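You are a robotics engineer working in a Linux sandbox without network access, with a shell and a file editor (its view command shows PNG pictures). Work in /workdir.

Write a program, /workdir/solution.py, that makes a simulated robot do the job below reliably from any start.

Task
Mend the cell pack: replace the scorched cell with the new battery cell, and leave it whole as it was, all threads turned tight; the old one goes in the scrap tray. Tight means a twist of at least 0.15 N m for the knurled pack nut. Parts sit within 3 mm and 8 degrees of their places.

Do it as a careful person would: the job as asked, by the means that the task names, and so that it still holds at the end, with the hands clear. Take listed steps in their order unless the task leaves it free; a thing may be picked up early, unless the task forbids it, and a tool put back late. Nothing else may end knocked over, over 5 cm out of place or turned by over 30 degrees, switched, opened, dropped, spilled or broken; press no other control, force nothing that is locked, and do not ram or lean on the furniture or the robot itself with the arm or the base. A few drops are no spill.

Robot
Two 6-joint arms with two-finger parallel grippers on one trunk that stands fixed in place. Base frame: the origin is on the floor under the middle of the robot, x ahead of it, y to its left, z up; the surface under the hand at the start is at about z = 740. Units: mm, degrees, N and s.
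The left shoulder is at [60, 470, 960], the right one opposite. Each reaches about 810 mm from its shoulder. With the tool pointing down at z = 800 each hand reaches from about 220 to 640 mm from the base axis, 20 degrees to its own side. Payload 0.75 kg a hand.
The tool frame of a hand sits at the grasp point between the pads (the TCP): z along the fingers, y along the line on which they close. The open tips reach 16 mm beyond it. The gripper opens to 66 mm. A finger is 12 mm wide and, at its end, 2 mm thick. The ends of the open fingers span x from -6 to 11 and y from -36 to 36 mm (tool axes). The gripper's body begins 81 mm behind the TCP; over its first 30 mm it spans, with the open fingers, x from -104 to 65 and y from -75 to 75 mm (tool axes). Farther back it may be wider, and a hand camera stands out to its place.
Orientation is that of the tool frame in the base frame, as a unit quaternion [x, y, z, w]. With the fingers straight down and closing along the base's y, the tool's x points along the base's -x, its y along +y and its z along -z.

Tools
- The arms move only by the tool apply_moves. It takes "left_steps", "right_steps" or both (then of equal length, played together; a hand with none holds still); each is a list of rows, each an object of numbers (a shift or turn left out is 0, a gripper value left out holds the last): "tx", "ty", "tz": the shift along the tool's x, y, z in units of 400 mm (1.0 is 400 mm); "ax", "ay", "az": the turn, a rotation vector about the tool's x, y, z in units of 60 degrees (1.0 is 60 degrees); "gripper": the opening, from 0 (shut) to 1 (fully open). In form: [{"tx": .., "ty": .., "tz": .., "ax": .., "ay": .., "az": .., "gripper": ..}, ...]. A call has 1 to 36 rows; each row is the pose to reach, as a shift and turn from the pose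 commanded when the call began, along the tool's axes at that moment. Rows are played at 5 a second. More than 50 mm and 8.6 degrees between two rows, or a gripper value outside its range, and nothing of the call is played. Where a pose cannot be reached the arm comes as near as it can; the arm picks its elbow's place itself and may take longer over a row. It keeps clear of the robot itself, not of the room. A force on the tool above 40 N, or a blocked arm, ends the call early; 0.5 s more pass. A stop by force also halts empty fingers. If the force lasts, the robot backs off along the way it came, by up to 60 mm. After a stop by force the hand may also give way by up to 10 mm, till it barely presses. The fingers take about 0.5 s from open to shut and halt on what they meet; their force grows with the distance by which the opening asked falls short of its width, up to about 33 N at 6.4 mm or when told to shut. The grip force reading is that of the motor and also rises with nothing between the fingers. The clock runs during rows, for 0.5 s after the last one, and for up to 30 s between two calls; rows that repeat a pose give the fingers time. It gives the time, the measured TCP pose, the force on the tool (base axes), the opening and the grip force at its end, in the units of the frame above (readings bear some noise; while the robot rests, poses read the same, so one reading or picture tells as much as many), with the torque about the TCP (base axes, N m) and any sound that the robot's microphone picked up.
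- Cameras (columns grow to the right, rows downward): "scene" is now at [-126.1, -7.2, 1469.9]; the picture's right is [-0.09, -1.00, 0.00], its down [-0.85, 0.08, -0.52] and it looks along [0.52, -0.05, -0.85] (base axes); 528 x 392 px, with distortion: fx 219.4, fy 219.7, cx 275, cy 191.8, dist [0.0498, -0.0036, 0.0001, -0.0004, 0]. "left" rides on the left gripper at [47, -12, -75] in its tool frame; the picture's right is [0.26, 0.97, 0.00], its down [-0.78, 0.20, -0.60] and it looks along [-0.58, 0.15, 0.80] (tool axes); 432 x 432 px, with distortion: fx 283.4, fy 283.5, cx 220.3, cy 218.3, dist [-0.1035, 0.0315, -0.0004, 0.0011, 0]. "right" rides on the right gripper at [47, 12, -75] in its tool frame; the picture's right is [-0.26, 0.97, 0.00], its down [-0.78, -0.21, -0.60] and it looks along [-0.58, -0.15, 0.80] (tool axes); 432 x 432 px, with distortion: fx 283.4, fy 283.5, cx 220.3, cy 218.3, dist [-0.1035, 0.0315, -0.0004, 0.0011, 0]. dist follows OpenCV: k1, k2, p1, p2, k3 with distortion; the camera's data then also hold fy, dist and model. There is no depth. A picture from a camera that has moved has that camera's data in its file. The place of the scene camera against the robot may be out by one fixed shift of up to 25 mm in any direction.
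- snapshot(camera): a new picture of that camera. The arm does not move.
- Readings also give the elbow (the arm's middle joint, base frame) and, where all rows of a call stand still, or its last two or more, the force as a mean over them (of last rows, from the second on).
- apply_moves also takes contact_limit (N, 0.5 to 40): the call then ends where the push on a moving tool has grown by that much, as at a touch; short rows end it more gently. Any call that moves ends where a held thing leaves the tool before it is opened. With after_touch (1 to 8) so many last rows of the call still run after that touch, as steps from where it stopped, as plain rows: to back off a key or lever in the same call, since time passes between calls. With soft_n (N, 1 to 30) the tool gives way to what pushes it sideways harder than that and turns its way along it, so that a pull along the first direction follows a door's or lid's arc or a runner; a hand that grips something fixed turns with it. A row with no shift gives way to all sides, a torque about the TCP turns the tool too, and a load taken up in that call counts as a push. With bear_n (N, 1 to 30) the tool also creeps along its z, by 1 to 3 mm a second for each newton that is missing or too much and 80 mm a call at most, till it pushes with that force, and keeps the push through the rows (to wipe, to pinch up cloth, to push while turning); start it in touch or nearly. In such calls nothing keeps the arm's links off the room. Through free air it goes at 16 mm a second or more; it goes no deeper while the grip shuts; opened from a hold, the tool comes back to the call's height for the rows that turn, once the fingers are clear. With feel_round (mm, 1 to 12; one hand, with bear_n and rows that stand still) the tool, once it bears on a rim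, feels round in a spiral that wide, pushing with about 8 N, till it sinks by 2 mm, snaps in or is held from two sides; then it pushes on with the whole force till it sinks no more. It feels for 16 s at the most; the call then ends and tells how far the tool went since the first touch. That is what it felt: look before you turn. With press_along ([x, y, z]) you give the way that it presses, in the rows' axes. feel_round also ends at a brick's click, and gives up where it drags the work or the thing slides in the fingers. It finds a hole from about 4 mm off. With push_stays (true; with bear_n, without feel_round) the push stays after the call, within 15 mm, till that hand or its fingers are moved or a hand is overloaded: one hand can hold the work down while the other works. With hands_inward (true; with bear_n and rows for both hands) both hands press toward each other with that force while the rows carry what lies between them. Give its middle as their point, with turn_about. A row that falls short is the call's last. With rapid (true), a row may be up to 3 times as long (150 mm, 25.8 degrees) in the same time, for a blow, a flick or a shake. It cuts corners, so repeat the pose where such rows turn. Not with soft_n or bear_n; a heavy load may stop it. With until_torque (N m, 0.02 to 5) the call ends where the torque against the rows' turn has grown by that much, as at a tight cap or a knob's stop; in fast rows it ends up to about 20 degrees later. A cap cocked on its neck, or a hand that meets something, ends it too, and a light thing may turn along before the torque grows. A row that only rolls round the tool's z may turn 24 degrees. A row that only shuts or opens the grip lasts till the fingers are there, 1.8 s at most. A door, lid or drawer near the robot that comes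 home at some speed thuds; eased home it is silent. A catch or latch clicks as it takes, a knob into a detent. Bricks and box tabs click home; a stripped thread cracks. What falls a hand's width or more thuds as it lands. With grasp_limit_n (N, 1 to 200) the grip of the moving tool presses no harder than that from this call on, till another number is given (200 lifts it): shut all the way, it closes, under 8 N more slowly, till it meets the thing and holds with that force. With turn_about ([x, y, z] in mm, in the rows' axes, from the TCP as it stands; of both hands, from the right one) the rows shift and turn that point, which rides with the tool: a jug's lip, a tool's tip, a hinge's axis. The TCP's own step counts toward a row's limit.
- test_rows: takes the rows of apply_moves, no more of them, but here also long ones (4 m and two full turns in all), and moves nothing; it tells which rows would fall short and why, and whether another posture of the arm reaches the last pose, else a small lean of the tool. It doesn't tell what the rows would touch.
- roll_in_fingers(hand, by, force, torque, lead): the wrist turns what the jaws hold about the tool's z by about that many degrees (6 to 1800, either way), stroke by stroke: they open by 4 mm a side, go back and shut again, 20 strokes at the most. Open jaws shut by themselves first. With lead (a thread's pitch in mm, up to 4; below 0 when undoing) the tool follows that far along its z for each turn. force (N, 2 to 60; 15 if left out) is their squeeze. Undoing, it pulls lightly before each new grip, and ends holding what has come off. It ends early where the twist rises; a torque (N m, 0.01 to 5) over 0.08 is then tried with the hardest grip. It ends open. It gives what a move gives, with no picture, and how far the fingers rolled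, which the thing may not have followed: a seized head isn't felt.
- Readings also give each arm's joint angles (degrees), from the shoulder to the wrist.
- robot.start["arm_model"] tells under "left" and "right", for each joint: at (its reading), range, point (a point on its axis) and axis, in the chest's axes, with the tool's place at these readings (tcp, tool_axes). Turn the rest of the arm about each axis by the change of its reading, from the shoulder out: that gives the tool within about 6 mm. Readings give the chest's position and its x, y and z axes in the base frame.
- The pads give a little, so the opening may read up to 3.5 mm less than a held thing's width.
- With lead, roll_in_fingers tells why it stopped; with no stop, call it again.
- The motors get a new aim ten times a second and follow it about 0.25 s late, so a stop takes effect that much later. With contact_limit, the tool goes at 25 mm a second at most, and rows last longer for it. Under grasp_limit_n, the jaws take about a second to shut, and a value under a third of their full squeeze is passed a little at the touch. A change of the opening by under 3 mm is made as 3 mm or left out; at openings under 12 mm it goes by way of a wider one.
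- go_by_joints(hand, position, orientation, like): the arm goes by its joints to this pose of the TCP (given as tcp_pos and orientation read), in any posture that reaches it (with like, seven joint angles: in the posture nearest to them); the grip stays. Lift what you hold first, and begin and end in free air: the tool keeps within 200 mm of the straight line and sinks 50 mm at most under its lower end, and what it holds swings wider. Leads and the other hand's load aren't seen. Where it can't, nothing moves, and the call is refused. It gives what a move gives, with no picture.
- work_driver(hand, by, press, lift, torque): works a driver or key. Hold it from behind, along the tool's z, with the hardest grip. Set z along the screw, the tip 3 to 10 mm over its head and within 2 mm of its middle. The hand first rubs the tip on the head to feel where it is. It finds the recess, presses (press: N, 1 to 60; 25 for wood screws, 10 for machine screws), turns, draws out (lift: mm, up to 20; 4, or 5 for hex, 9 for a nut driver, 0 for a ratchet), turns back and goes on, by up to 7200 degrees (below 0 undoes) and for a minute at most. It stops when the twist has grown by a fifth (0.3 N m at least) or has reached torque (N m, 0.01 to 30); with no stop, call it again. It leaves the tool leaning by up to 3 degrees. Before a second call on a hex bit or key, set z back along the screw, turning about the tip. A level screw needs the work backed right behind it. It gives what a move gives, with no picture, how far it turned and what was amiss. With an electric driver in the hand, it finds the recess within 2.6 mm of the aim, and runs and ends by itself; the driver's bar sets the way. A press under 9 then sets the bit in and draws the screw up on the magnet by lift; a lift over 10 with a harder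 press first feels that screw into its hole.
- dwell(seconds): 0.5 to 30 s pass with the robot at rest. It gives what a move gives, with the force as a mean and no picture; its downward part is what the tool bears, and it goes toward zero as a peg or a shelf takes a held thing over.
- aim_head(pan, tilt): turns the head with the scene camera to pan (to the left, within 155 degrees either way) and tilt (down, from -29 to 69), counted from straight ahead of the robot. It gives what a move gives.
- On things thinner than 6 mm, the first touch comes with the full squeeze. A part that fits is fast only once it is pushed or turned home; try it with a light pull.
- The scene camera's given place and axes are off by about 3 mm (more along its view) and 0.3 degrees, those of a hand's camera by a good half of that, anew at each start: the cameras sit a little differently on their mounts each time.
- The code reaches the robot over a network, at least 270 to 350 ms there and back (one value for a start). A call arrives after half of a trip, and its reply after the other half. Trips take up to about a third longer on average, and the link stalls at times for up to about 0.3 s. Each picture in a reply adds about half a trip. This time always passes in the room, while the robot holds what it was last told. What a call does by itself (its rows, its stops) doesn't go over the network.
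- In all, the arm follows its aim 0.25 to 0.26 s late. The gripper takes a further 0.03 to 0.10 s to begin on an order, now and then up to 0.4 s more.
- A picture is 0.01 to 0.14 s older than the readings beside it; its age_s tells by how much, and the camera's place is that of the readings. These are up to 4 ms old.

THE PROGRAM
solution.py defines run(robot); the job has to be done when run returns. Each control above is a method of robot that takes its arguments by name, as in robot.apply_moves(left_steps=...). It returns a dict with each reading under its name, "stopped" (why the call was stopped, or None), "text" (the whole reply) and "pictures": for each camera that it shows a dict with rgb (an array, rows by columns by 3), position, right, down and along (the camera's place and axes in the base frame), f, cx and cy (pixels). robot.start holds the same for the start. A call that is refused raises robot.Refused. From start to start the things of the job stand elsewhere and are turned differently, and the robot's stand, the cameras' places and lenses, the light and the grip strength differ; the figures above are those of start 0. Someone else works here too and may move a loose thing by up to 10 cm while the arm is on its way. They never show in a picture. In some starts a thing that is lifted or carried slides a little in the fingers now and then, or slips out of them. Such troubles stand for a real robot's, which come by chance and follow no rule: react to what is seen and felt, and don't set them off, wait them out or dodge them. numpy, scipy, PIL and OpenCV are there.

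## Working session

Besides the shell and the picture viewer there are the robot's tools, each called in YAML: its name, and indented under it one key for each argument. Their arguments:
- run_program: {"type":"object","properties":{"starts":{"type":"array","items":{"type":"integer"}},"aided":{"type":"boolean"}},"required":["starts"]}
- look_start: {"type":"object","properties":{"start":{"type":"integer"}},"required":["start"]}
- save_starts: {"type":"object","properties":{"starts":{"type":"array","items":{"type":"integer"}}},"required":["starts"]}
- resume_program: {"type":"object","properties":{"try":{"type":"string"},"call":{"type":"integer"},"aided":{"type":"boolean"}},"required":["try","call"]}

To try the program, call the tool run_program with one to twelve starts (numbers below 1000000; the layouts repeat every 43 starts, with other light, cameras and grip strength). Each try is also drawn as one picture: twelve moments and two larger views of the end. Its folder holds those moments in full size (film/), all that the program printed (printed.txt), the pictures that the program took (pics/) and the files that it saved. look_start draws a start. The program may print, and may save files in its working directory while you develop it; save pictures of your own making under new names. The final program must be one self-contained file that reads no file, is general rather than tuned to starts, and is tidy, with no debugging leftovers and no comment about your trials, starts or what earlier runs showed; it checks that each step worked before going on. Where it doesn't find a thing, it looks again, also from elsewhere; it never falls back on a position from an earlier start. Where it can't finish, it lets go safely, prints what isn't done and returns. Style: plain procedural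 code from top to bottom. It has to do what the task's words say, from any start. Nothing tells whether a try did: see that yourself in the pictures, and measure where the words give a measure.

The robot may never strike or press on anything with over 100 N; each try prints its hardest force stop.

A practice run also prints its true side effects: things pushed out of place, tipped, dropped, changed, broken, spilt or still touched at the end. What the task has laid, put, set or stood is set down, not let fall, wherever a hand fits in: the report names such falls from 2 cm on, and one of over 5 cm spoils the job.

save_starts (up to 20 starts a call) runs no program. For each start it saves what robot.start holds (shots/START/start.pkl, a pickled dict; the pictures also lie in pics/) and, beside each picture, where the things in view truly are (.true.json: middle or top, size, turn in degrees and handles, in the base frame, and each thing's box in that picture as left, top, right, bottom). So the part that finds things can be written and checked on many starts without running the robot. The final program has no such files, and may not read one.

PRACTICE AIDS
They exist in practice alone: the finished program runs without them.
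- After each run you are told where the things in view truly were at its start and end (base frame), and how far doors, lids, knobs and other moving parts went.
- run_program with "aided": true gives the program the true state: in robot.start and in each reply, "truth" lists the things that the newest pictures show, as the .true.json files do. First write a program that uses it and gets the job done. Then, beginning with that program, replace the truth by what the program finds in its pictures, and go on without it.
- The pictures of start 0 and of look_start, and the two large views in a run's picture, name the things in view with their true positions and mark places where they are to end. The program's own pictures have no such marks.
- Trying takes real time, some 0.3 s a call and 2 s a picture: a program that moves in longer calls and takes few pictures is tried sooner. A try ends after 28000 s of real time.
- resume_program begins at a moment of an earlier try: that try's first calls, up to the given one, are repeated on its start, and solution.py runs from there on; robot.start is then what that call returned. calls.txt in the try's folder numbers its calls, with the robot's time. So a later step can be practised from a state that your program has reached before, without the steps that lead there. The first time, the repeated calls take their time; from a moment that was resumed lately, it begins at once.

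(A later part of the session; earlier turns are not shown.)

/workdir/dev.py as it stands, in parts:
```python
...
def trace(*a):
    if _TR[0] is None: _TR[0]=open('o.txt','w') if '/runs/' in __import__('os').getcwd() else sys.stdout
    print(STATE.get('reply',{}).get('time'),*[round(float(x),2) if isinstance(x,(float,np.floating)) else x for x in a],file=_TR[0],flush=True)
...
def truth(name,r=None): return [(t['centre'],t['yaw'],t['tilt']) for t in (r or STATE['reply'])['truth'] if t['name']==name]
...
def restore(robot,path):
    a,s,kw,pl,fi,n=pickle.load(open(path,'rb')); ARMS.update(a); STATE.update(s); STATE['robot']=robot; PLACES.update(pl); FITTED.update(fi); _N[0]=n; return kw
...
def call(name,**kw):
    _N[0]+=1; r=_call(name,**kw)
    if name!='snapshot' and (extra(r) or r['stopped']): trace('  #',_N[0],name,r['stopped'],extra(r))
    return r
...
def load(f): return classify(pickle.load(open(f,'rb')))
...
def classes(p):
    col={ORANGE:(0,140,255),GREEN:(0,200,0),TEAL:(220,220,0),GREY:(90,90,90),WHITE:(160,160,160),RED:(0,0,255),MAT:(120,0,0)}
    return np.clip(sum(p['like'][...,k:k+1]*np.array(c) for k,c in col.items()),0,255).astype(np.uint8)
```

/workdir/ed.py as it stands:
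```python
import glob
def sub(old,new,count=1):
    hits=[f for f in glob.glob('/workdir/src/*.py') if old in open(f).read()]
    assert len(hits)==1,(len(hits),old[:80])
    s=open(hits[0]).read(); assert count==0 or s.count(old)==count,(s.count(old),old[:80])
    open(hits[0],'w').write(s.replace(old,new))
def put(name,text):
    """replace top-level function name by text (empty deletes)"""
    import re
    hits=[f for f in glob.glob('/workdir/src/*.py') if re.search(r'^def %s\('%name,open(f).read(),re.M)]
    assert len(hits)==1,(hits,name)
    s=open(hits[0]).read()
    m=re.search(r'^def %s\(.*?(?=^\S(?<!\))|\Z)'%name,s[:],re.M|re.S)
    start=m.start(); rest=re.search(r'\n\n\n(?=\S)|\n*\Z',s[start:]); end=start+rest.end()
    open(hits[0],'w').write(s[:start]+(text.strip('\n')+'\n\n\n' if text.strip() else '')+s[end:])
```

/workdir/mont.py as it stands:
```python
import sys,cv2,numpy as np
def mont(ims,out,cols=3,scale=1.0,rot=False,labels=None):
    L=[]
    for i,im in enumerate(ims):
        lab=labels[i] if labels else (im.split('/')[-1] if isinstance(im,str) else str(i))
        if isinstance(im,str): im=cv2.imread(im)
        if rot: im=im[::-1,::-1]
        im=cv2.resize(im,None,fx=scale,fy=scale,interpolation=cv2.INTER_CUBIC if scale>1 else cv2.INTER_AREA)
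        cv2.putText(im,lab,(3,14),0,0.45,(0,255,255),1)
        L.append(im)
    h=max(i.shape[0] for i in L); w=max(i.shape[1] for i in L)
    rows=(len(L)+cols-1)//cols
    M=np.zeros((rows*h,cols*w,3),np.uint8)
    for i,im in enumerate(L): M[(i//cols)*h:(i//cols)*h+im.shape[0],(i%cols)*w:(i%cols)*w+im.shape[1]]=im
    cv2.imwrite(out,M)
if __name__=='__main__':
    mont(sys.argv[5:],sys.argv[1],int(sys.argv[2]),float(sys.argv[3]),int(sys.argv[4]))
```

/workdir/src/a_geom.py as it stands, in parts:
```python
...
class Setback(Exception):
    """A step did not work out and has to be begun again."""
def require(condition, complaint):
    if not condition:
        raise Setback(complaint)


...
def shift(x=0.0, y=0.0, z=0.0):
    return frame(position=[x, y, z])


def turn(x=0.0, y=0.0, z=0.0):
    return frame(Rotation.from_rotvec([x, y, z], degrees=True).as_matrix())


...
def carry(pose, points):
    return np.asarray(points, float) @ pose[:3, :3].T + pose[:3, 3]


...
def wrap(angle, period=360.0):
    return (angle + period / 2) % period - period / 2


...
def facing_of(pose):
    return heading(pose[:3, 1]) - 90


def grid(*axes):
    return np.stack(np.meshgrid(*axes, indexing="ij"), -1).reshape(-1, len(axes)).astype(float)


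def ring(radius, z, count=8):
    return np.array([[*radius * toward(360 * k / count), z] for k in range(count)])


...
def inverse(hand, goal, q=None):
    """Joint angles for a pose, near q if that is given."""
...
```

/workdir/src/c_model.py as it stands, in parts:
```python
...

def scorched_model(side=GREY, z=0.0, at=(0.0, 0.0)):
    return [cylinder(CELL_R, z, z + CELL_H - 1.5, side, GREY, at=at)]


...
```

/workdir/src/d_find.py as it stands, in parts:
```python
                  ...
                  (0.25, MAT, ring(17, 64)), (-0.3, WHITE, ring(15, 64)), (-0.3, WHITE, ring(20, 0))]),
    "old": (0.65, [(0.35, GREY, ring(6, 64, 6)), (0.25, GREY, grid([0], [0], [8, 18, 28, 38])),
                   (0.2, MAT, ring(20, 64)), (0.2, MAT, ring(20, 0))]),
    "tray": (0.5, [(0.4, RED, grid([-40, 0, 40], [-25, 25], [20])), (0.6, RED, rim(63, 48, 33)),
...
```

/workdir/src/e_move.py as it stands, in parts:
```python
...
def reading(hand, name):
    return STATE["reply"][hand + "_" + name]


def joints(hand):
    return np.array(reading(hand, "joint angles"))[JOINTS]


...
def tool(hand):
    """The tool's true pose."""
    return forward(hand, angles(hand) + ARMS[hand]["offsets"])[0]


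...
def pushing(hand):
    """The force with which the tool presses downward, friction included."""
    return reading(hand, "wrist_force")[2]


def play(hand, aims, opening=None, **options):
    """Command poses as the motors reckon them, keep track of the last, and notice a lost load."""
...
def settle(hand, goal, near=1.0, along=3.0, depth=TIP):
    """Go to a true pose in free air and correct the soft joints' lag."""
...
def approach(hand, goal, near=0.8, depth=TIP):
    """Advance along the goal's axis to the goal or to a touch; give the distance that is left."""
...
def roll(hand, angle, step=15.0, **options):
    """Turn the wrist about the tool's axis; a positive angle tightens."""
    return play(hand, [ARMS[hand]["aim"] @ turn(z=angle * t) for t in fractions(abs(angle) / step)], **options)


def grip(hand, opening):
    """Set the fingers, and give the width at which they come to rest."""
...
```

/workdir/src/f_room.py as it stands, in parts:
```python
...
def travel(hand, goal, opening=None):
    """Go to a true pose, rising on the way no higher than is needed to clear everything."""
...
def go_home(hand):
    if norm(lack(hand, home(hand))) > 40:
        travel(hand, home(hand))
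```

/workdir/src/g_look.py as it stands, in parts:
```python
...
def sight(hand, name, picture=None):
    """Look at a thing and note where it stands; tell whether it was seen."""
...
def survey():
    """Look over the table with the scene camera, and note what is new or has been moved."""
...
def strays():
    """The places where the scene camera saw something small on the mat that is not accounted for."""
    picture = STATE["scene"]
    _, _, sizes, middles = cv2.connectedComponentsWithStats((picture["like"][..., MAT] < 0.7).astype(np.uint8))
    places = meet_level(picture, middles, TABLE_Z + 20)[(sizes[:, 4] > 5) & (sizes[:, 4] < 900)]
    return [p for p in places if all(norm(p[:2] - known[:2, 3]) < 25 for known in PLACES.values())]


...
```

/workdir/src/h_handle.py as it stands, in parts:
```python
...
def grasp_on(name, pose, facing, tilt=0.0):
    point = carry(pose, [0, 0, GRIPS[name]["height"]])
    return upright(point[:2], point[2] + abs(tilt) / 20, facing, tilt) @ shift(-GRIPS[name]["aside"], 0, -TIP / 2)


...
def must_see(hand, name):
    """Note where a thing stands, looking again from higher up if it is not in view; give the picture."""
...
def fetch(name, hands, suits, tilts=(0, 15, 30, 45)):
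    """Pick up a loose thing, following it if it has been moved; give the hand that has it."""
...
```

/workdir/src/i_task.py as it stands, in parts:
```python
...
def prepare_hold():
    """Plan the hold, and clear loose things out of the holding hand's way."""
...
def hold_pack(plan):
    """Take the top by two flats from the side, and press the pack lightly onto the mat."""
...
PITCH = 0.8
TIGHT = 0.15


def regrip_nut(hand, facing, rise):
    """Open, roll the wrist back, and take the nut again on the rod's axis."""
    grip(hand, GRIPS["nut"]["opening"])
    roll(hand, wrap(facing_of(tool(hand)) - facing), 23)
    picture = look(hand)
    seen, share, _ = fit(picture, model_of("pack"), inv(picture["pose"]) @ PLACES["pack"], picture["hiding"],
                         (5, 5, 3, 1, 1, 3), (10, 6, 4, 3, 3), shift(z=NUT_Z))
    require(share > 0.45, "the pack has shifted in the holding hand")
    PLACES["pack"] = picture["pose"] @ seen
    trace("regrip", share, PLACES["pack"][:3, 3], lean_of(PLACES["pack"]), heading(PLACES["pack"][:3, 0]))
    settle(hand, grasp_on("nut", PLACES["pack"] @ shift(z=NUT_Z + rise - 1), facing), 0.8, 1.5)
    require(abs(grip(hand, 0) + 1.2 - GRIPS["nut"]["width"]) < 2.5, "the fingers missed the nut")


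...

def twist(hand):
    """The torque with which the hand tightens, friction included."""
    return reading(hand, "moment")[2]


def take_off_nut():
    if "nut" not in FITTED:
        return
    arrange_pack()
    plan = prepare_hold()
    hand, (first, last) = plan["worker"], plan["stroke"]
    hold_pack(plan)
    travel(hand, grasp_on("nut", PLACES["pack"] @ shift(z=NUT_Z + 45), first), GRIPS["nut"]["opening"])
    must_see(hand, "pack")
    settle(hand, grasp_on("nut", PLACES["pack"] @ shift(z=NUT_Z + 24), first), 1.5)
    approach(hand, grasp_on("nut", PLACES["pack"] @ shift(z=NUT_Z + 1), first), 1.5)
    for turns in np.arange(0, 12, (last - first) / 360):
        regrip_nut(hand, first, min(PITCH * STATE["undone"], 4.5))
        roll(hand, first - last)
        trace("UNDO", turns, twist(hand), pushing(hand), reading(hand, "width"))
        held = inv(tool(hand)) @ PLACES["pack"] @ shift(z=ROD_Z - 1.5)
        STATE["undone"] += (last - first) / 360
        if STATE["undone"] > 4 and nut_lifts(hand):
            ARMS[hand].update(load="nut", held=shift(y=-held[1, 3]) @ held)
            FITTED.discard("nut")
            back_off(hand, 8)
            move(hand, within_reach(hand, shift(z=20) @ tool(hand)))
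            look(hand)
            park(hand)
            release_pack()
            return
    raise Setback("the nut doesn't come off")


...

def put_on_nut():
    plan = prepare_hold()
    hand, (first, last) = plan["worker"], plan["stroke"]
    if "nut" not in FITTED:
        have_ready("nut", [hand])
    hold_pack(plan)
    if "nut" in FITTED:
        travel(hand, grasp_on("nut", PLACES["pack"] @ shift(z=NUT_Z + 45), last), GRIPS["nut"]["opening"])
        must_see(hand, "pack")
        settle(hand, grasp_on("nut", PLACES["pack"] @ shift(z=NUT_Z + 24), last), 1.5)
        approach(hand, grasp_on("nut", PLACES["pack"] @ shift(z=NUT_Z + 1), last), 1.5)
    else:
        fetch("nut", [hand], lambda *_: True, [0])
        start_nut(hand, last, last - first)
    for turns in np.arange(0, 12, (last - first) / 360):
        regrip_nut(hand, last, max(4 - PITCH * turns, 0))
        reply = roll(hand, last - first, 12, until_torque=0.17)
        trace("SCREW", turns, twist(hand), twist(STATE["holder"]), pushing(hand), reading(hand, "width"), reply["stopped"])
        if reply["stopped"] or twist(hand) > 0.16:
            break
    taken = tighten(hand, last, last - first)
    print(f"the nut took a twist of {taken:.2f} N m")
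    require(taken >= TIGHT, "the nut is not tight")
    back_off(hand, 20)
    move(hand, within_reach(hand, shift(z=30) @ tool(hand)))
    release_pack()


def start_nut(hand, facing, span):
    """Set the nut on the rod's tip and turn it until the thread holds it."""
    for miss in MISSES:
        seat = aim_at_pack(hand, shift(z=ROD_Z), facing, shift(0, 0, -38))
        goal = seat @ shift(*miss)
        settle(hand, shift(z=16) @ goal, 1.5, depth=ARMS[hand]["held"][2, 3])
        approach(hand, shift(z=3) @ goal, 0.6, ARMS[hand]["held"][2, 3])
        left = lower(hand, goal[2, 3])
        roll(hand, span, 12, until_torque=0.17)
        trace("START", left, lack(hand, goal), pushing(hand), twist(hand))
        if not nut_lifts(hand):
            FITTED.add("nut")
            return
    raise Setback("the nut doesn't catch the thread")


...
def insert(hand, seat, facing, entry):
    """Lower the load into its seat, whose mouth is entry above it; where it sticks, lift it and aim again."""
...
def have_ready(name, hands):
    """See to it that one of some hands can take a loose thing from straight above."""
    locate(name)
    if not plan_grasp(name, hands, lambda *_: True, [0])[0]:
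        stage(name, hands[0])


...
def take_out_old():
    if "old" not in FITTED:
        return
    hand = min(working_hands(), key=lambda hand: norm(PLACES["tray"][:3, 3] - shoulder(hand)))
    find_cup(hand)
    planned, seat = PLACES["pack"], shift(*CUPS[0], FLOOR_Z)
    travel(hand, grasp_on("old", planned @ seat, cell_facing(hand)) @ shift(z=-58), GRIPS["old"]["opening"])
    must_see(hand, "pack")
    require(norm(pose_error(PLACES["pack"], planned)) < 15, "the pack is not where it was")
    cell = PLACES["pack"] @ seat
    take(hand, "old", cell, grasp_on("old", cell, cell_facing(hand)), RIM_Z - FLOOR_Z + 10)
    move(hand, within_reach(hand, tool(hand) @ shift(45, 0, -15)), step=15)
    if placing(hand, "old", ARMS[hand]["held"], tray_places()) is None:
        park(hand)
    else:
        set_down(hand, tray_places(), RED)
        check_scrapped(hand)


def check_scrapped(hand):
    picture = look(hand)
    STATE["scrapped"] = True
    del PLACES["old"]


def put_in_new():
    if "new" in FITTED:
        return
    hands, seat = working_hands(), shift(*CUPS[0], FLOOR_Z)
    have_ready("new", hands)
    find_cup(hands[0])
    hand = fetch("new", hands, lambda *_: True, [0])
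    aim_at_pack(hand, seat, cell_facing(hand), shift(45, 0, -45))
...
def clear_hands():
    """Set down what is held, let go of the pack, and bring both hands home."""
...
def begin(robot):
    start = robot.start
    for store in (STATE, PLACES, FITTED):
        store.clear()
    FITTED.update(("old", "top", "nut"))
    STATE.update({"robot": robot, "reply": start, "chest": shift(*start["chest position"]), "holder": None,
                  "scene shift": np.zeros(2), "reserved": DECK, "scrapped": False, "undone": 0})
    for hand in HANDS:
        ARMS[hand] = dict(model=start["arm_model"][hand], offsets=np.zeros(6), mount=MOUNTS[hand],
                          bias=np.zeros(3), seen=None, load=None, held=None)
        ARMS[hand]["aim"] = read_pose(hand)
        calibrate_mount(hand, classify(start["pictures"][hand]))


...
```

run_program:
  starts: [1,10]
  aided: true

```text
start 1: the program ran to its end; ended at 297 s after 190 calls; force stops 0; side effects: bp lid is still touched; bp nut is still touched; picture: runs/036_start1/film.png
truly, at the start (base frame, mm): cell pack base middle [332.0, -8.0, 787.0], turned -92.0 degrees; battery cell middle [339.0, -22.0, 780.0], turned -92.0 degrees; battery cell middle [338.0, 161.0, 772.0], turned -91.0 degrees; cell pack top middle [332.0, -8.0, 817.0], turned -92.0 degrees; knurled pack nut middle [332.0, -8.0, 834.0], turned -92.0 degrees; scorched cell middle [316.0, -8.0, 780.0], turned -92.0 degrees; scrap top [382.0, -201.0, 744.0], turned -50.0 degrees; scrap tray middle [382.0, -201.0, 757.0], turned -50.0 degrees; leaflet middle [626.0, -51.0, 873.0], turned -97.0 degrees
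truly, at the end (base frame, mm): cell pack base middle [331.0, -13.0, 787.0], turned -92.0 degrees; battery cell middle [340.0, 0.0, 781.0], turned -92.0 degrees; battery cell middle [263.0, -63.0, 772.0], turned -171.0 degrees; cell pack top middle [331.0, -13.0, 817.0], turned -93.0 degrees; knurled pack nut middle [331.0, -13.0, 834.0], turned -141.0 degrees; scorched cell middle [316.0, -12.0, 780.0], turned -92.0 degrees; scrap top [382.0, -201.0, 744.0], turned -50.0 degrees; scrap tray middle [382.0, -201.0, 757.0], turned -50.0 degrees; leaflet middle [626.0, -51.0, 873.0], turned -97.0 degrees

start 10: the program ran to its end; ended at 243 s after 154 calls; force stops 0; side effects: bp lid is still touched; bp nut is still touched; picture: runs/036_start10/film.png
truly, at the start (base frame, mm): cell pack base middle [461.0, -108.0, 787.0], turned -121.0 degrees; battery cell middle [460.0, -123.0, 780.0], turned -121.0 degrees; battery cell middle [376.0, -144.0, 772.0], turned 104.0 degrees; cell pack top middle [460.0, -108.0, 817.0], turned -121.0 degrees; knurled pack nut middle [461.0, -108.0, 834.0], turned -121.0 degrees; scorched cell middle [447.0, -100.0, 780.0], turned -121.0 degrees; scrap top [347.0, -280.0, 744.0], turned -87.0 degrees; scrap tray middle [347.0, -280.0, 757.0], turned -87.0 degrees; leaflet middle [671.0, -80.0, 873.0], turned -96.0 degrees
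truly, at the end (base frame, mm): cell pack base middle [459.0, -113.0, 788.0], turned -121.0 degrees; battery cell middle [473.0, -105.0, 781.0], turned -121.0 degrees; battery cell middle [376.0, -144.0, 772.0], turned 104.0 degrees; cell pack top middle [459.0, -113.0, 818.0], turned -120.0 degrees; knurled pack nut middle [458.0, -113.0, 835.0], turned -169.0 degrees; scorched cell middle [446.0, -105.0, 781.0], turned -121.0 degrees; scrap top [347.0, -280.0, 744.0], turned -87.0 degrees; leaflet middle [671.0, -80.0, 873.0], turned -96.0 degrees; scrap tray middle [347.0, -280.0, 757.0], turned -87.0 degrees
```

```bash
cd /workdir; paste <(grep " T " runs/036_start1/o.txt | cut -d' ' -f3- | sed 's/np.float64//g;s/facing //;s/lag //') <(grep " T " runs/036_start10/o.txt | cut -d' ' -f4-| sed 's/np.float64//g;s/facing //;s/lag //')
```

```text
-3 (2.0, 0.0) -33.16 -0.5 tw -0.04 -0.05 w 25.0 33.5	(3.0, 1.0) -25.62 -0.18 tw -0.04 0.01 w 24.7 33.2
-3 (5.0, 0.0) -30.18 -0.52 tw -0.07 0.01 w 25.0 32.8	(6.0, 1.0) -22.72 -0.28 tw -0.05 0.0 w 24.7 32.7
-3 (8.0, 0.0) -27.34 -0.69 tw 0.04 0.02 w 25.0 32.8	(9.0, 1.0) -19.81 -0.37 tw -0.07 0.05 w 24.7 32.8
-3 (11.0, 0.0) -24.17 -0.52 tw -0.06 0.01 w 25.0 32.7	(11.0, 1.0) -17.06 -0.62 tw -0.04 -0.01 w 24.7 33.2
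-3 (14.0, 0.0) -21.25 -0.6 tw -0.06 0.01 w 25.0 32.5	(14.0, 1.0) -14.06 -0.61 tw -0.06 0.01 w 24.7 33.2
-3 (17.0, 0.0) -18.01 -0.35 tw -0.01 0.04 w 25.0 33.0	(17.0, 1.0) -10.96 -0.52 tw -0.04 -0.01 w 24.7 33.0
-3 (20.0, 0.0) -15.22 -0.57 tw -0.05 0.07 w 25.0 32.2	(20.0, 1.0) -7.97 -0.53 tw -0.05 0.01 w 24.7 32.9
-3 (24.0, 0.0) -11.99 -0.34 tw -0.01 0.04 w 25.0 32.6	(23.0, 0.0) -4.76 -0.32 tw -0.05 0.0 w 24.7 33.2
-8 (31.0, 0.0) -4.18 -0.53 tw -0.03 0.04 w 25.0 32.8	(31.0, 0.0) 3.27 -0.29 tw -0.07 0.02 w 24.7 33.0
-8 (39.0, 0.0) 3.62 -0.73 tw -0.01 -0.01 w 25.0 32.5	(39.0, 0.0) 11.23 -0.33 tw -0.05 0.02 w 24.7 32.9
-8 (47.0, 0.0) 11.89 -0.46 tw -0.03 0.01 w 25.0 32.6	(47.0, 0.0) 19.29 -0.27 tw 0.0 -0.01 w 24.7 32.8
-8 (56.0, 0.0) 20.13 -0.22 tw -0.02 0.02 w 25.0 33.4	(55.0, 0.0) 27.33 -0.24 tw -0.03 0.02 w 24.7 32.8
8 (48.0, 0.0) 22.11 0.41 tw 0.05 -0.01 w 24.6 33.2	(48.0, 1.0) 44.14 0.45 tw 0.03 -0.01 w 24.7 33.0
8 (40.0, 0.0) 13.86 0.15 tw 0.05 0.03 w 24.6 33.5	(41.0, 2.0) 36.04 0.34 tw 0.08 0.0 w 24.7 33.0
8 (32.0, 0.0) 6.38 0.67 tw 0.02 -0.01 w 24.6 32.5	(34.0, 2.0) 28.41 0.72 tw 0.04 0.01 w 24.7 32.9
8 (24.0, 0.0) -1.77 0.53 tw 0.04 0.02 w 24.6 33.0	(26.0, 2.0) 20.35 0.66 tw 0.01 -0.03 w 24.7 32.8
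3 (21.0, 0.0) -4.75 0.55 tw 0.02 0.0 w 24.6 33.3	(22.0, 2.0) 17.06 0.37 tw 0.04 -0.04 w 24.7 33.4
3 (18.0, 0.0) -7.96 0.34 tw 0.01 -0.01 w 24.6 33.0	(19.0, 2.0) 14.14 0.45 tw 0.03 -0.07 w 24.7 32.5
3 (16.0, 1.0) -10.84 0.46 tw 0.05 0.0 w 24.6 32.8	(17.0, 2.0) 11.24 0.54 tw 0.08 -0.02 w 24.7 32.5
3 (13.0, 1.0) -13.73 0.58 tw 0.12 -0.01 w 24.6 33.7	(14.0, 2.0) 8.24 0.54 tw 0.06 -0.03 w 24.7 33.5
3 (10.0, 1.0) -16.84 0.46 tw 0.01 0.01 w 24.6 32.9	(11.0, 3.0) 5.01 0.31 tw 0.05 -0.02 w 24.7 33.3
3 (7.0, 1.0) -19.86 0.45 tw 0.01 -0.01 w 24.6 33.0	(9.0, 3.0) 2.48 0.78 tw 0.13 -0.02 w 24.7 32.8
3 (4.0, 1.0) -22.78 0.52 tw 0.02 -0.04 w 24.6 33.2	(5.0, 2.0) -0.98 0.33 tw 0.07 -0.06 w 24.7 32.6
3 (1.0, 1.0) -25.59 0.71 tw 0.06 -0.01 w 24.6 32.8	(2.0, 2.0) -3.73 0.58 tw 0.02 -0.06 w 24.7 33.1
3 (-2.0, 1.0) -28.87 0.43 tw 0.02 -0.03 w 24.6 33.0	(0.0, 3.0) -6.71 0.6 tw 0.06 -0.02 w 24.7 33.2
3 (-5.0, 1.0) -31.6 0.71 tw 0.07 -0.04 w 24.6 33.7	(-3.0, 3.0) -9.81 0.5 tw 0.03 -0.03 w 24.7 32.9
3 (-8.0, 1.0) -34.82 0.48 tw 0.02 -0.03 w 24.6 33.0	(-6.0, 3.0) -12.91 0.4 tw 0.09 -0.06 w 24.7 33.6
3 (-11.0, 1.0) -37.72 0.58 tw 0.05 -0.05 w 24.6 32.9	(-9.0, 3.0) -16.01 0.3 tw 0.06 -0.02 w 24.7 32.7
3 (-14.0, 1.0) -40.73 0.57 tw 0.07 -0.06 w 24.6 33.2	(-12.0, 3.0) -18.66 0.65 tw 0.08 -0.06 w 24.7 33.0
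3 (-17.0, 1.0) -43.92 0.38 tw 0.04 0.01 w 24.6 32.7	(-15.0, 3.0) -22.13 0.18 tw 0.06 -0.06 w 24.7 32.8
3 (-19.0, 2.0) -46.65 0.66 tw 0.06 0.02 w 24.6 33.0	(-18.0, 3.0) -24.8 0.5 tw 0.06 -0.05 w 24.7 32.8
3 (-22.0, 2.0) -50.03 0.27 tw 0.06 -0.01 w 24.6 32.9	(-21.0, 3.0) -28.06 0.24 tw 0.12 -0.01 w 24.7 33.3
3 (-25.0, 2.0) -52.59 0.71 tw 0.03 -0.05 w 24.6 33.1	(-24.0, 3.0) -30.51 0.79 tw 0.12 -0.03 w 24.7 33.0
3 (-28.0, 2.0) -55.82 0.48 tw 0.04 -0.08 w 24.6 33.0	(-27.0, 3.0) -33.71 0.59 tw 0.09 -0.07 w 24.7 32.9
3 (-31.0, 2.0) -58.74 0.56 tw 0.08 -0.05 w 24.6 32.7	(-30.0, 3.0) -36.91 0.4 tw 0.08 -0.05 w 24.7 32.9
3 (-34.0, 2.0) -61.93 0.38 tw 0.06 -0.05 w 24.6 33.4	(-33.0, 3.0) -39.78 0.53 tw 0.07 -0.04 w 24.7 32.9
3 (-37.0, 2.0) -64.76 0.55 tw 0.03 -0.02 w 24.6 33.4	(-35.0, 3.0) -42.68 0.63 tw 0.09 -0.03 w 24.7 33.0
3 (-40.0, 2.0) -67.9 0.4 tw 0.08 -0.06 w 24.6 33.0	(-39.0, 3.0) -45.94 0.37 tw 0.06 -0.04 w 24.7 32.7
3 (-40.0, 2.0) -71.26 0.03 tw 0.02 -0.07 w 37.8 0.1	(-39.0, 2.0) -49.28 0.02 tw 0.01 -0.02 w 37.6 0.0
3 (-40.0, 2.0) -74.22 0.07 tw 0.02 -0.04 w 37.8 0.0	(-39.0, 2.0) -52.11 0.19 tw 0.01 0.0 w 37.6 0.0
3 (-40.0, 2.0) -77.09 0.2 tw 0.0 -0.03 w 37.8 0.1	(-39.0, 2.0) -55.13 0.16 tw -0.01 -0.01 w 37.6 0.1
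3 (-43.0, 2.0) 26.71 0.42 tw 0.06 -0.06 w 24.2 33.4	(-41.0, 2.0) 48.87 0.46 tw 0.07 -0.07 w 24.7 33.3
3 (-45.0, 2.0) 24.09 0.8 tw 0.05 -0.01 w 24.2 32.9	(-45.0, 2.0) 45.63 0.23 tw 0.05 -0.07 w 24.7 33.1
3 (-48.0, 2.0) 20.95 0.66 tw 0.06 -0.06 w 24.2 33.0	(-47.0, 2.0) 43.22 0.82 tw 0.06 -0.03 w 24.7 33.3
3 (-51.0, 2.0) 17.91 0.63 tw 0.06 -0.04 w 24.2 32.7	(-50.0, 2.0) 39.88 0.47 tw 0.08 -0.04 w 24.7 32.8
3 (-54.0, 2.0) 15.03 0.74 tw 0.08 -0.08 w 24.2 33.1	(-53.0, 2.0) 37.0 0.6 tw 0.08 -0.05 w 24.7 32.0
3 (-57.0, 2.0) 12.01 0.73 tw 0.05 -0.06 w 24.2 32.4	(-55.0, 3.0) 33.86 0.45 tw 0.07 -0.06 w 24.7 33.1
3 (-60.0, 2.0) 9.02 0.74 tw 0.08 0.01 w 24.2 33.0	(-58.0, 3.0) 31.18 0.77 tw 0.07 -0.07 w 24.7 33.4
3 (-63.0, 2.0) 6.03 0.75 tw 0.03 -0.07 w 24.2 33.3	(-61.0, 3.0) 28.06 0.65 tw 0.1 -0.05 w 24.7 32.7
3 (-66.0, 2.0) 3.17 0.88 tw 0.07 -0.06 w 24.2 32.8	(-64.0, 3.0) 24.97 0.56 tw 0.07 -0.05 w 24.7 33.2
3 (-69.0, 2.0) 0.19 0.9 tw 0.08 -0.08 w 24.2 33.0	(-67.0, 3.0) 22.11 0.7 tw 0.12 -0.04 w 24.7 33.0
3 (-69.0, 2.0) -3.49 0.23 tw 0.02 0.02 w 38.2 0.0	(-68.0, 2.0) 18.7 0.3 tw -0.01 0.0 w 37.6 0.0
-2 (-68.0, 2.0) -33.94 -0.56 tw -0.02 0.02 w 24.6 33.6	(-68.0, 2.0) -26.98 -0.46 tw -0.05 0.03 w 24.3 33.0
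-2 (-66.0, 2.0) -31.69 -0.31 tw -0.05 0.04 w 24.6 32.9	(-66.0, 2.0) -24.75 -0.23 tw -0.04 0.07 w 24.3 33.1
-2 (-64.0, 2.0) -30.02 -0.64 tw -0.06 0.02 w 24.6 33.1	(-65.0, 2.0) -23.02 -0.5 tw -0.09 0.03 w 24.3 33.2
-2 (-63.0, 1.0) -27.54 -0.16 tw -0.06 0.05 w 24.6 32.9	(-63.0, 2.0) -20.8 -0.29 tw -0.06 0.02 w 24.3 32.9
-2 (-61.0, 1.0) -25.88 -0.49 tw -0.07 0.05 w 24.6 32.8	(-62.0, 1.0) -19.19 -0.67 tw -0.06 0.03 w 24.3 33.1
-2 (-59.0, 0.0) -23.65 -0.27 tw -0.07 0.04 w 24.6 33.6	(-60.0, 1.0) -16.88 -0.37 tw -0.09 0.06 w 24.3 32.8
-2 (-57.0, 0.0) -21.9 -0.52 tw 0.0 0.04 w 24.6 32.8	(-58.0, 1.0) -14.69 -0.18 tw -0.05 0.03 w 24.3 32.9
-2 (-55.0, 0.0) -19.8 -0.42 tw -0.03 0.03 w 24.6 33.2	(-56.0, 1.0) -13.08 -0.57 tw -0.06 0.05 w 24.3 32.8
-2 (-53.0, 0.0) -17.96 -0.58 tw -0.07 0.03 w 24.6 33.2	(-54.0, 1.0) -10.8 -0.27 tw -0.05 0.08 w 24.3 32.7
-2 (-51.0, 0.0) -15.64 -0.26 tw -0.07 0.05 w 24.6 33.0	(-52.0, 1.0) -9.19 -0.67 tw -0.07 0.05 w 24.3 33.4
-2 (-51.0, -1.0) -14.01 -0.64 tw -0.07 0.08 w 24.6 33.4	(-50.0, 1.0) -6.66 -0.14 tw 0.01 0.01 w 24.3 32.7
-2 (-49.0, -1.0) -11.94 -0.56 tw -0.06 0.09 w 24.6 32.6	(-48.0, 1.0) -5.06 -0.54 tw -0.06 0.06 w 24.3 33.0
```

```bash
cd /workdir; grep -h CHECK runs/036_start10/o.txt; cat > solution.py <<'E'
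import sys; sys.path.insert(0,'/workdir'); exec(open('/workdir/dev.py').read())
def rel():
    n=truth('knurled pack nut'); b=truth('cell pack base'); t=truth('cell pack top')
    return (int(wrap(n[0][1]-b[0][1])) if n and b else None, int(wrap(t[0][1]-b[0][1])) if t and b else None)
def run(robot):
    plan=restore(robot,'/workdir/runs/036_start10/t.pkl')['plan']
    hand,(first,last)=plan['worker'],plan['stroke']; mid=(first+last)/2
    def steps(a,n):
        for k in range(n):
            play(hand,[ARMS[hand]['aim']@turn(z=a)]*2); t0=twist(hand)
            call('dwell',seconds=0.5)
            trace('T',a,rel(),round(facing_of(tool(hand)),1),round(inverse(hand,ARMS[hand]['aim'],joints(hand))[5]-joints(hand)[5],2),'tw',t0,twist(hand),twist(STATE['holder']),reading(hand,'width'))
    regrip_nut(hand,last,0); steps(20,7)
    regrip_nut(hand,last,0); steps(10,15)
    regrip_nut(hand,last,0); steps(5,24)
    grip(hand,38); steps(3,1)
    regrip_nut(hand,last,0); steps(3,10)
    grip(hand,38); steps(3,1)
    regrip_nut(hand,mid,0); steps(-2,8)
E
```

```text
96.8 CHECKPOINT t 59
```

resume_program:
  try: "036_start10"
  call: 59
  aided: true

```text
start 10: the program crashed; ended at 253 s after 116 calls; force stops 0; side effects: bp lid is still touched; bp nut is still touched; picture: runs/037_start10/film.png
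truly, at the start (base frame, mm): cell pack base middle [461.0, -108.0, 787.0], turned -121.0 degrees; battery cell middle [460.0, -123.0, 780.0], turned -121.0 degrees; battery cell middle [376.0, -144.0, 772.0], turned 104.0 degrees; cell pack top middle [460.0, -108.0, 817.0], turned -121.0 degrees; knurled pack nut middle [461.0, -108.0, 834.0], turned -121.0 degrees; scorched cell middle [447.0, -100.0, 780.0], turned -121.0 degrees; scrap top [347.0, -280.0, 744.0], turned -87.0 degrees; scrap tray middle [347.0, -280.0, 757.0], turned -87.0 degrees; leaflet middle [671.0, -80.0, 873.0], turned -96.0 degrees
truly, at the end (base frame, mm): cell pack base middle [474.0, -103.0, 788.0], turned -118.0 degrees; battery cell middle [474.0, -119.0, 782.0], turned -117.0 degrees; battery cell middle [376.0, -144.0, 772.0], turned 104.0 degrees; cell pack top middle [474.0, -102.0, 818.0], turned -116.0 degrees; knurled pack nut middle [476.0, -102.0, 835.0], turned -7.0 degrees; scorched cell middle [459.0, -96.0, 782.0], turned -117.0 degrees; scrap top [347.0, -280.0, 744.0], turned -87.0 degrees; leaflet middle [671.0, -80.0, 873.0], turned -96.0 degrees; scrap tray middle [347.0, -280.0, 757.0], turned -87.0 degrees
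Traceback (most recent call last):
  File "solution.py", line 17, in run
    regrip_nut(hand,last,0); steps(3,10)
    ~~~~~~~~~~^^^^^^^^^^^^^
  File "/workdir/src/i_task.py", line 129, in regrip_nut
    require(share > 0.45, "the pack has shifted in the holding hand")
    ~~~~~~~^^^^^^^^^^^^^^^^^^^^^^^^^^^^^^^^^^^^^^^^^^^^^^^^^^^^^^^^^^
  File "/workdir/src/a_geom.py", line 40, in require
    raise Setback(complaint)
<run_path>.Setback: the pack has shifted in the holding hand
```

```bash
cd /workdir; grep " T " runs/037_start10/o.txt | cut -d' ' -f3- | paste - -
```

```text
20 (-19, 1) 32.0 0.43 tw 0.08 0.05 -0.05 24.3	20 (-36, 1) 11.8 0.32 tw 0.09 0.05 -0.04 24.3
20 (-55, 1) -8.0 0.52 tw 0.14 0.1 -0.04 24.3	20 (-75, 1) -28.2 0.32 tw 0.08 0.04 -0.07 24.3
20 (-94, 1) -47.8 0.62 tw 0.13 0.04 -0.05 24.3	20 (-113, 2) -67.7 0.72 tw 0.14 0.06 -0.04 24.3
20 (-132, 2) -87.8 0.62 tw 0.08 0.03 -0.02 23.9	10 (-141, 2) 41.8 0.58 tw 0.15 0.1 -0.02 24.7
10 (-151, 2) 31.7 0.48 tw 0.16 0.12 -0.07 24.7	10 (-161, 2) 21.9 0.67 tw 0.09 0.06 -0.05 24.7
10 (-171, 2) 11.9 0.67 tw 0.19 0.09 -0.07 24.7	10 (179, 2) 1.9 0.57 tw 0.09 0.07 -0.04 24.7
10 (169, 2) -8.1 0.77 tw 0.15 0.07 -0.06 24.7	10 (159, 2) -18.1 0.77 tw 0.11 0.1 -0.08 24.7
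10 (149, 2) -28.1 0.66 tw 0.1 0.13 -0.11 24.7	10 (139, 2) -37.9 0.86 tw 0.09 0.09 -0.06 24.7
10 (129, 2) -48.1 0.77 tw 0.18 0.11 -0.07 24.7	10 (119, 2) -58.1 0.67 tw 0.11 0.03 -0.05 24.7
10 (109, 2) -68.2 0.57 tw 0.14 0.09 -0.07 24.7	10 (108, 3) -77.7 0.97 tw 0.17 0.15 -0.11 24.7
10 (108, 3) -87.8 0.77 tw 0.14 0.08 -0.09 23.9	10 (108, 4) -96.8 1.68 tw 0.28 0.23 -0.15 24.3
5 (107, 3) 48.0 1.5 tw 0.24 0.24 -0.13 24.7	5 (108, 4) 42.5 0.9 tw 0.12 0.1 -0.1 24.7
5 (108, 4) 37.5 0.9 tw 0.12 0.13 -0.06 24.7	5 (108, 4) 32.5 1.0 tw 0.12 0.12 -0.03 24.3
5 (108, 4) 28.4 1.9 tw 0.32 0.26 -0.15 24.3	5 (108, 5) 24.0 2.4 tw 0.44 0.37 -0.21 24.3
5 (108, 6) 18.9 2.29 tw 0.39 0.33 -0.2 24.7	5 (108, 6) 13.7 1.99 tw 0.28 0.25 -0.18 24.7
5 (108, 6) 8.8 2.09 tw 0.31 0.26 -0.22 24.3	5 (108, 6) 3.3 1.49 tw 0.23 0.19 -0.15 23.9
5 (108, 6) -1.5 1.59 tw 0.21 0.22 -0.22 23.9	5 (108, 6) -5.4 2.06 tw 0.43 0.35 -0.27 23.6
5 (108, 6) -12.9 -0.54 tw 0.21 0.05 -0.02 22.4	5 (107, 5) -17.1 0.26 tw 0.13 0.14 -0.12 21.7
5 (108, 6) -20.4 1.7 tw 0.4 0.34 -0.21 21.3	5 (108, 6) -25.4 1.6 tw 0.37 0.32 -0.22 20.9
5 (108, 5) -31.8 0.16 tw 0.01 -0.01 -0.04 0.0	5 (108, 4) -36.5 0.56 tw 0.04 0.02 -0.06 0.0
5 (108, 3) -41.5 0.46 tw 0.05 0.05 -0.01 0.0	5 (108, 3) -46.5 0.46 tw 0.01 -0.02 -0.07 0.0
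5 (109, 3) -51.5 0.36 tw 0.03 0.03 -0.04 0.0	5 (108, 2) -56.7 0.16 tw 0.03 0.03 -0.05 0.0
5 (108, 2) -61.3 0.66 tw 0.04 0.02 -0.03 0.0	5 (108, 2) -66.4 0.36 tw 0.01 -0.01 -0.01 0.0
3 (107, 1) -69.6 0.37 tw -0.01 -0.02 -0.05 38.0	
```

```bash
cd /workdir; cat > x.py <<'E'
from ed import *
put("tighten",'''
def strain(hand):
    """Turn on in short steps until the nut bears a good twist or the pads slip; give the most that it bore."""
    twists = [0.0]
    while len(twists) < 8 and twists[-1] < 2 * TIGHT:
        play(hand, [ARMS[hand]["aim"] @ turn(z=5)] * 4)
        twists.append(twist(hand))
    trace("TIGHTEN", np.array(twists), twist(STATE["holder"]), reading(hand, "width"))
    return max(twists) - WRIST_FRICTION


def screw_down(hand, facing, span):
    """Run the nut down stroke by stroke and tighten it; give the twist that it bore."""
    borne, stiff = [0.0, 0.0], False
    while STATE["turns"] > -8 and len(borne) < 9 and sorted(borne)[-2] < 1.35 * TIGHT:
        regrip_nut(hand, facing)
        if stiff:
            borne.append(strain(hand))
            stiff = borne[-1] > 0.8 * TIGHT
        else:
            reply = roll(hand, span, 12, until_torque=TIGHT)
            stiff = reply["stopped"] or twist(hand) > TIGHT + WRIST_FRICTION
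            STATE["turns"] -= (facing - facing_of(tool(hand)) + 10) % 360 / 360
            trace("SCREW", STATE["turns"], twist(hand), twist(STATE["holder"]), pushing(hand), reading(hand, "width"), reply["stopped"])
    return max(borne)
''')
sub("""TIGHT = 0.15
""","""TIGHT = 0.15
WRIST_FRICTION = 0.04
""")
sub("def regrip_nut(hand, facing, rise):","def regrip_nut(hand, facing):")
sub("""    settle(hand, grasp_on("nut", PLACES["pack"] @ shift(z=NUT_Z + rise - 1), facing), 0.8, 1.5)""",
"""    rise = np.clip(PITCH * STATE["turns"], -0.5, 4.5)
    settle(hand, grasp_on("nut", PLACES["pack"] @ shift(z=NUT_Z + rise - 1), facing), 0.8, 1.5)""")
sub("""regrip_nut(hand, first, min(PITCH * STATE["undone"], 4.5))""","regrip_nut(hand, first)")
sub('STATE["undone"]','STATE["turns"]',0)
sub('"undone": 0','"turns": 0')
put("put_on_nut",'''
def put_on_nut():
    plan = prepare_hold()
    hand, (first, last) = plan["worker"], plan["stroke"]
    if "nut" not in FITTED:
        have_ready("nut", [hand])
    hold_pack(plan)
    if "nut" in FITTED:
        reach_for_nut(hand, last)
    else:
        fetch("nut", [hand], lambda *_: True, [0])
        start_nut(hand, last, last - first)
    borne = screw_down(hand, last, last - first)
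    print(f"the nut bore a twist of {borne:.2f} N m")
    require(borne >= TIGHT, "the nut is not tight")
    clear_hands()
''')
sub('''def take_off_nut():''','''def reach_for_nut(hand, facing):
    travel(hand, grasp_on("nut", PLACES["pack"] @ shift(z=NUT_Z + 45), facing), GRIPS["nut"]["opening"])
    must_see(hand, "pack")
    settle(hand, grasp_on("nut", PLACES["pack"] @ shift(z=NUT_Z + 24), facing), 1.5)
    approach(hand, grasp_on("nut", PLACES["pack"] @ shift(z=NUT_Z + 1), facing), 1.5)


def take_off_nut():''')
sub('''    travel(hand, grasp_on("nut", PLACES["pack"] @ shift(z=NUT_Z + 45), first), GRIPS["nut"]["opening"])
    must_see(hand, "pack")
    settle(hand, grasp_on("nut", PLACES["pack"] @ shift(z=NUT_Z + 24), first), 1.5)
    approach(hand, grasp_on("nut", PLACES["pack"] @ shift(z=NUT_Z + 1), first), 1.5)
''','''    reach_for_nut(hand, first)
''')
sub('''            FITTED.add("nut")
''','''            FITTED.add("nut")
            STATE["turns"] = 5.5
''')
E
python3 x.py
cat > solution.py <<'E'
import sys; sys.path.insert(0,'/workdir'); exec(open('/workdir/dev.py').read())
def rel():
    n=truth('knurled pack nut'); b=truth('cell pack base'); t=truth('cell pack top')
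    return (int(wrap(n[0][1]-b[0][1])) if n and b else None, int(wrap(t[0][1]-b[0][1])) if t and b else None)
def run(robot):
    plan=restore(robot,'/workdir/runs/036_start10/t.pkl')['plan']; STATE['turns']=0
    hand,(first,last)=plan['worker'],plan['stroke']; mid=(first+last)/2
    def steps(a,n):
        for k in range(n):
            play(hand,[ARMS[hand]['aim']@turn(z=a)]*4)
            trace('T',a,rel(),round(facing_of(tool(hand)),1),round(inverse(hand,ARMS[hand]['aim'],joints(hand))[5]-joints(hand)[5],2),'tw',twist(hand),twist(STATE['holder']),reading(hand,'width'))
    trace('T',screw_down(hand,last,last-first),rel())
    regrip_nut(hand,first); steps(-2,16)
E
```

```text
(no output)
```

resume_program:
  try: "036_start10"
  call: 59
  aided: true

```text
start 10: the program ran to its end; ended at 210 s after 74 calls; force stops 0; side effects: bp lid is still touched; bp nut is still touched; picture: runs/038_start10/film.png
truly, at the start (base frame, mm): cell pack base middle [461.0, -108.0, 787.0], turned -121.0 degrees; battery cell middle [460.0, -123.0, 780.0], turned -121.0 degrees; battery cell middle [376.0, -144.0, 772.0], turned 104.0 degrees; cell pack top middle [460.0, -108.0, 817.0], turned -121.0 degrees; knurled pack nut middle [461.0, -108.0, 834.0], turned -121.0 degrees; scorched cell middle [447.0, -100.0, 780.0], turned -121.0 degrees; scrap top [347.0, -280.0, 744.0], turned -87.0 degrees; scrap tray middle [347.0, -280.0, 757.0], turned -87.0 degrees; leaflet middle [671.0, -80.0, 873.0], turned -96.0 degrees
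truly, at the end (base frame, mm): cell pack base middle [460.0, -111.0, 787.0], turned -120.0 degrees; battery cell middle [474.0, -103.0, 780.0], turned -121.0 degrees; battery cell middle [376.0, -144.0, 772.0], turned 104.0 degrees; cell pack top middle [460.0, -111.0, 817.0], turned -120.0 degrees; knurled pack nut middle [461.0, -111.0, 834.0], turned 16.0 degrees; scorched cell middle [447.0, -104.0, 780.0], turned -120.0 degrees; scrap top [347.0, -280.0, 744.0], turned -87.0 degrees; leaflet middle [671.0, -80.0, 873.0], turned -96.0 degrees; scrap tray middle [347.0, -280.0, 757.0], turned -87.0 degrees
```

```bash
cd /workdir; grep -E " T |SCREW|TIGHT|#" runs/038_start10/o.txt | cut -c1-250
```

```text
112.9 SCREW -0.47 0.18 -0.13 0.2 24.3 None
128.9   # 78 apply_moves stopped in row 8 (right hand): the torque grew by the amount asked; the commanded pose is now the measured one ['stopped in row 8 (right hand): the torque grew by the amount asked; the commanded pose is now the measured one']
128.9 SCREW -0.73 -0.14 0.04 3.1 23.9 stopped in row 8 (right hand): the torque grew by the amount asked; the commanded pose is now the measured one
149.5 TIGHTEN [0.   0.14 0.13 0.16 0.09 0.13 0.26 0.26] -0.14 24.7
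173.2 TIGHTEN [0.   0.23 0.19 0.04 0.11 0.3 ] -0.22 24.3
173.2 T 0.26 (107, 3)
184.4 T -2 (108, 2) -107.8 0.07 tw -0.09 0.08 24.7
186.1 T -2 (110, 2) -105.9 -0.03 tw -0.13 0.04 24.7
187.8 T -2 (111, 1) -103.8 0.07 tw -0.08 0.07 24.7
189.4 T -2 (113, 1) -101.9 -0.03 tw -0.1 0.04 24.7
191.2 T -2 (115, 1) -99.8 0.07 tw -0.14 0.06 24.7
192.8 T -2 (117, 1) -98.0 -0.03 tw -0.1 0.05 24.7
194.5 T -2 (119, 1) -95.9 0.07 tw -0.1 0.08 24.7
196.2 T -2 (121, 1) -93.8 0.26 tw -0.07 0.05 24.7
197.9 T -2 (123, 1) -91.8 0.16 tw -0.1 0.1 24.7
199.6 T -2 (124, 0) -89.8 0.16 tw -0.12 0.07 24.7
201.3 T -2 (126, 0) -87.8 0.16 tw -0.13 0.03 24.7
203.1 T -2 (128, 0) -85.9 0.06 tw -0.12 0.06 24.7
204.8 T -2 (130, 0) -83.8 0.16 tw -0.11 0.02 24.7
206.5 T -2 (132, 0) -81.8 0.16 tw -0.1 0.05 24.7
208.2 T -2 (134, 0) -79.8 0.06 tw -0.1 0.05 24.7
209.8 T -2 (136, 0) -77.8 0.16 tw -0.13 0.09 24.7
```

```bash
cd /workdir; cat > x.py <<'E'
exec(open('dev.py').read())
fs=['runs/034_start25/p0752.pic','runs/034_start25/p0770.pic','runs/034_start25/p0784.pic']+[f for f in sorted(glob.glob('runs/033_start25/p03[56]*.pic'))][-1:]
print(fs)
ims=[load(f) for f in fs]
a=np.hstack([(255*(p['rgb'][60:380,60:380,::-1]/255.)**0.7).astype(np.uint8) for p in ims]); b=np.hstack([classes(p)[60:380,60:380] for p in ims])
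cv2.imwrite('pics/a.png',np.vstack([a[::-1,::-1],b[::-1,::-1]]))
E
python3 x.py; grep -E "fit old|load old" runs/034_start25/o.txt
```

```text
['runs/034_start25/p0752.pic', 'runs/034_start25/p0770.pic', 'runs/034_start25/p0784.pic', 'runs/033_start25/p0365.pic']
1123.2 fit old 0.65 39 [39] [233.01  73.63 740.  ] 0.0
1148.4 load old 0.14 10 [ 1.57 -0.   60.9 ] [1.42 0.12]
1148.4 load old 0.52 11 [-14.34  -0.18  59.19] [16.39  0.13]
```

View /workdir/pics/a.png

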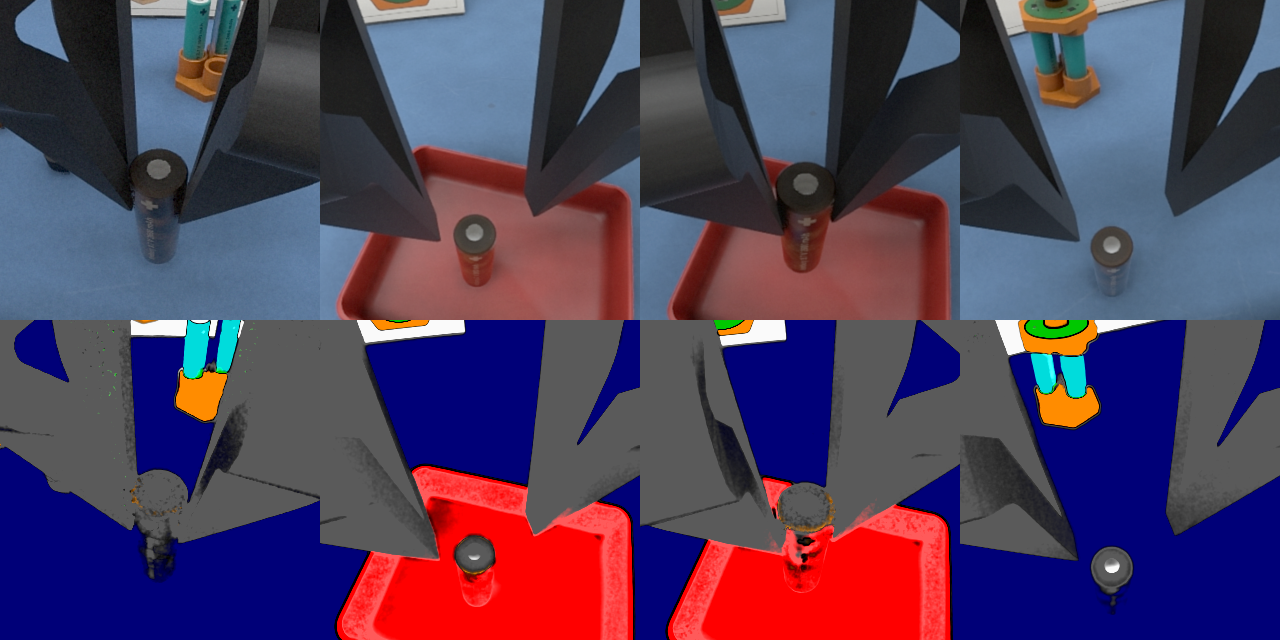

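```bash
cd /workdir; cat > x.py <<'E'
from ed import *
sub("known[:2, 3]) < 25 for known","known[:2, 3]) > 35 for known")
sub("def scorched_model(side=GREY,","def scorched_model(side=BACK,")
sub('''    "old": (0.65, [(0.35, GREY, ring(6, 64, 6)), (0.25, GREY, grid([0], [0], [8, 18, 28, 38])),
                   (0.2, MAT, ring(20, 64)), (0.2, MAT, ring(20, 0))]),''',
'''    "old": (0.6, [(0.8, GREY, ring(6, 64)), (0.2, WHITE, ring(1.5, 64)), (-0.5, WHITE, ring(6, 64)),
                  (-1.0, GREY, ring(14, 64, 12))]),''')
put("strain",'''
def strain(hand, target):
    """Turn on in short steps until the nut bears a twist or the pads have slipped a knurl; give the last twist."""
    for _ in range(8):
        play(hand, [ARMS[hand]["aim"] @ turn(z=5)] * 4)
        trace("strain", twist(hand), twist(STATE["holder"]), reading(hand, "width"))
        if twist(hand) >= target:
            break
    return twist(hand)
''')
put("screw_down",'''
def screw_down(hand, facing, span):
    """Run the nut down stroke by stroke, and tighten it twice over; give the twist that it bore last."""
    targets, stiff = [1.5, 1.8, 1.7, 1.5, 1.3, 1.2, 1.1], False
    goes = 0
    while STATE["turns"] > -8 and goes < len(targets):
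        regrip_nut(hand, facing)
        if stiff:
            borne = strain(hand, TIGHT * targets[goes])
            trace("TIGHTEN", goes, borne)
            if goes and borne >= TIGHT * targets[goes]:
                return borne
            goes += 1
        else:
            stiff = roll(hand, span, 12, until_torque=TIGHT)["stopped"] or twist(hand) > 1.3 * TIGHT
            STATE["turns"] -= (facing - facing_of(tool(hand)) + 10) % 360 / 360
            trace("SCREW", STATE["turns"], twist(hand), twist(STATE["holder"]), pushing(hand), reading(hand, "width"))
    raise Setback("the nut is not tight")
''')
put("twist",'''
def twist(hand):
    """The torque with which the hand tightens, less the friction of its wrist."""
    return reading(hand, "moment")[2] - WRIST_FRICTION
''')
sub('''    borne = screw_down(hand, last, last - first)
    print(f"the nut bore a twist of {borne:.2f} N m")
    require(borne >= TIGHT, "the nut is not tight")
''','''    print(f"the nut bears a twist of {screw_down(hand, last, last - first):.2f} N m")
''')
put("check_scrapped",'''
def check_scrapped(hand):
    """See that the scorched cell stands in the tray, or else that it has not toppled out of it."""
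    if not sight(hand, "old"):
        del PLACES["old"]
        go_home(hand)
        survey()
        require(not strays(), "the scorched cell has fallen out of the tray")
    else:
        inside = abs(carry(inv(PLACES["tray"]), PLACES["old"][:3, 3])[:2]) < [70, 55]
        require(inside.all(), "the scorched cell stands beside the tray")
    STATE["scrapped"] = True
''')
E
python3 x.py
sed -i "s/trace('  #',_N\[0\],name,r\['stopped'\],extra(r))/trace('  #',_N[0],name,extra(r))/" dev.py
cat > solution.py <<'E'
import sys; sys.path.insert(0,'/workdir'); exec(open('/workdir/dev.py').read())
E
```

```text
(no output)
```

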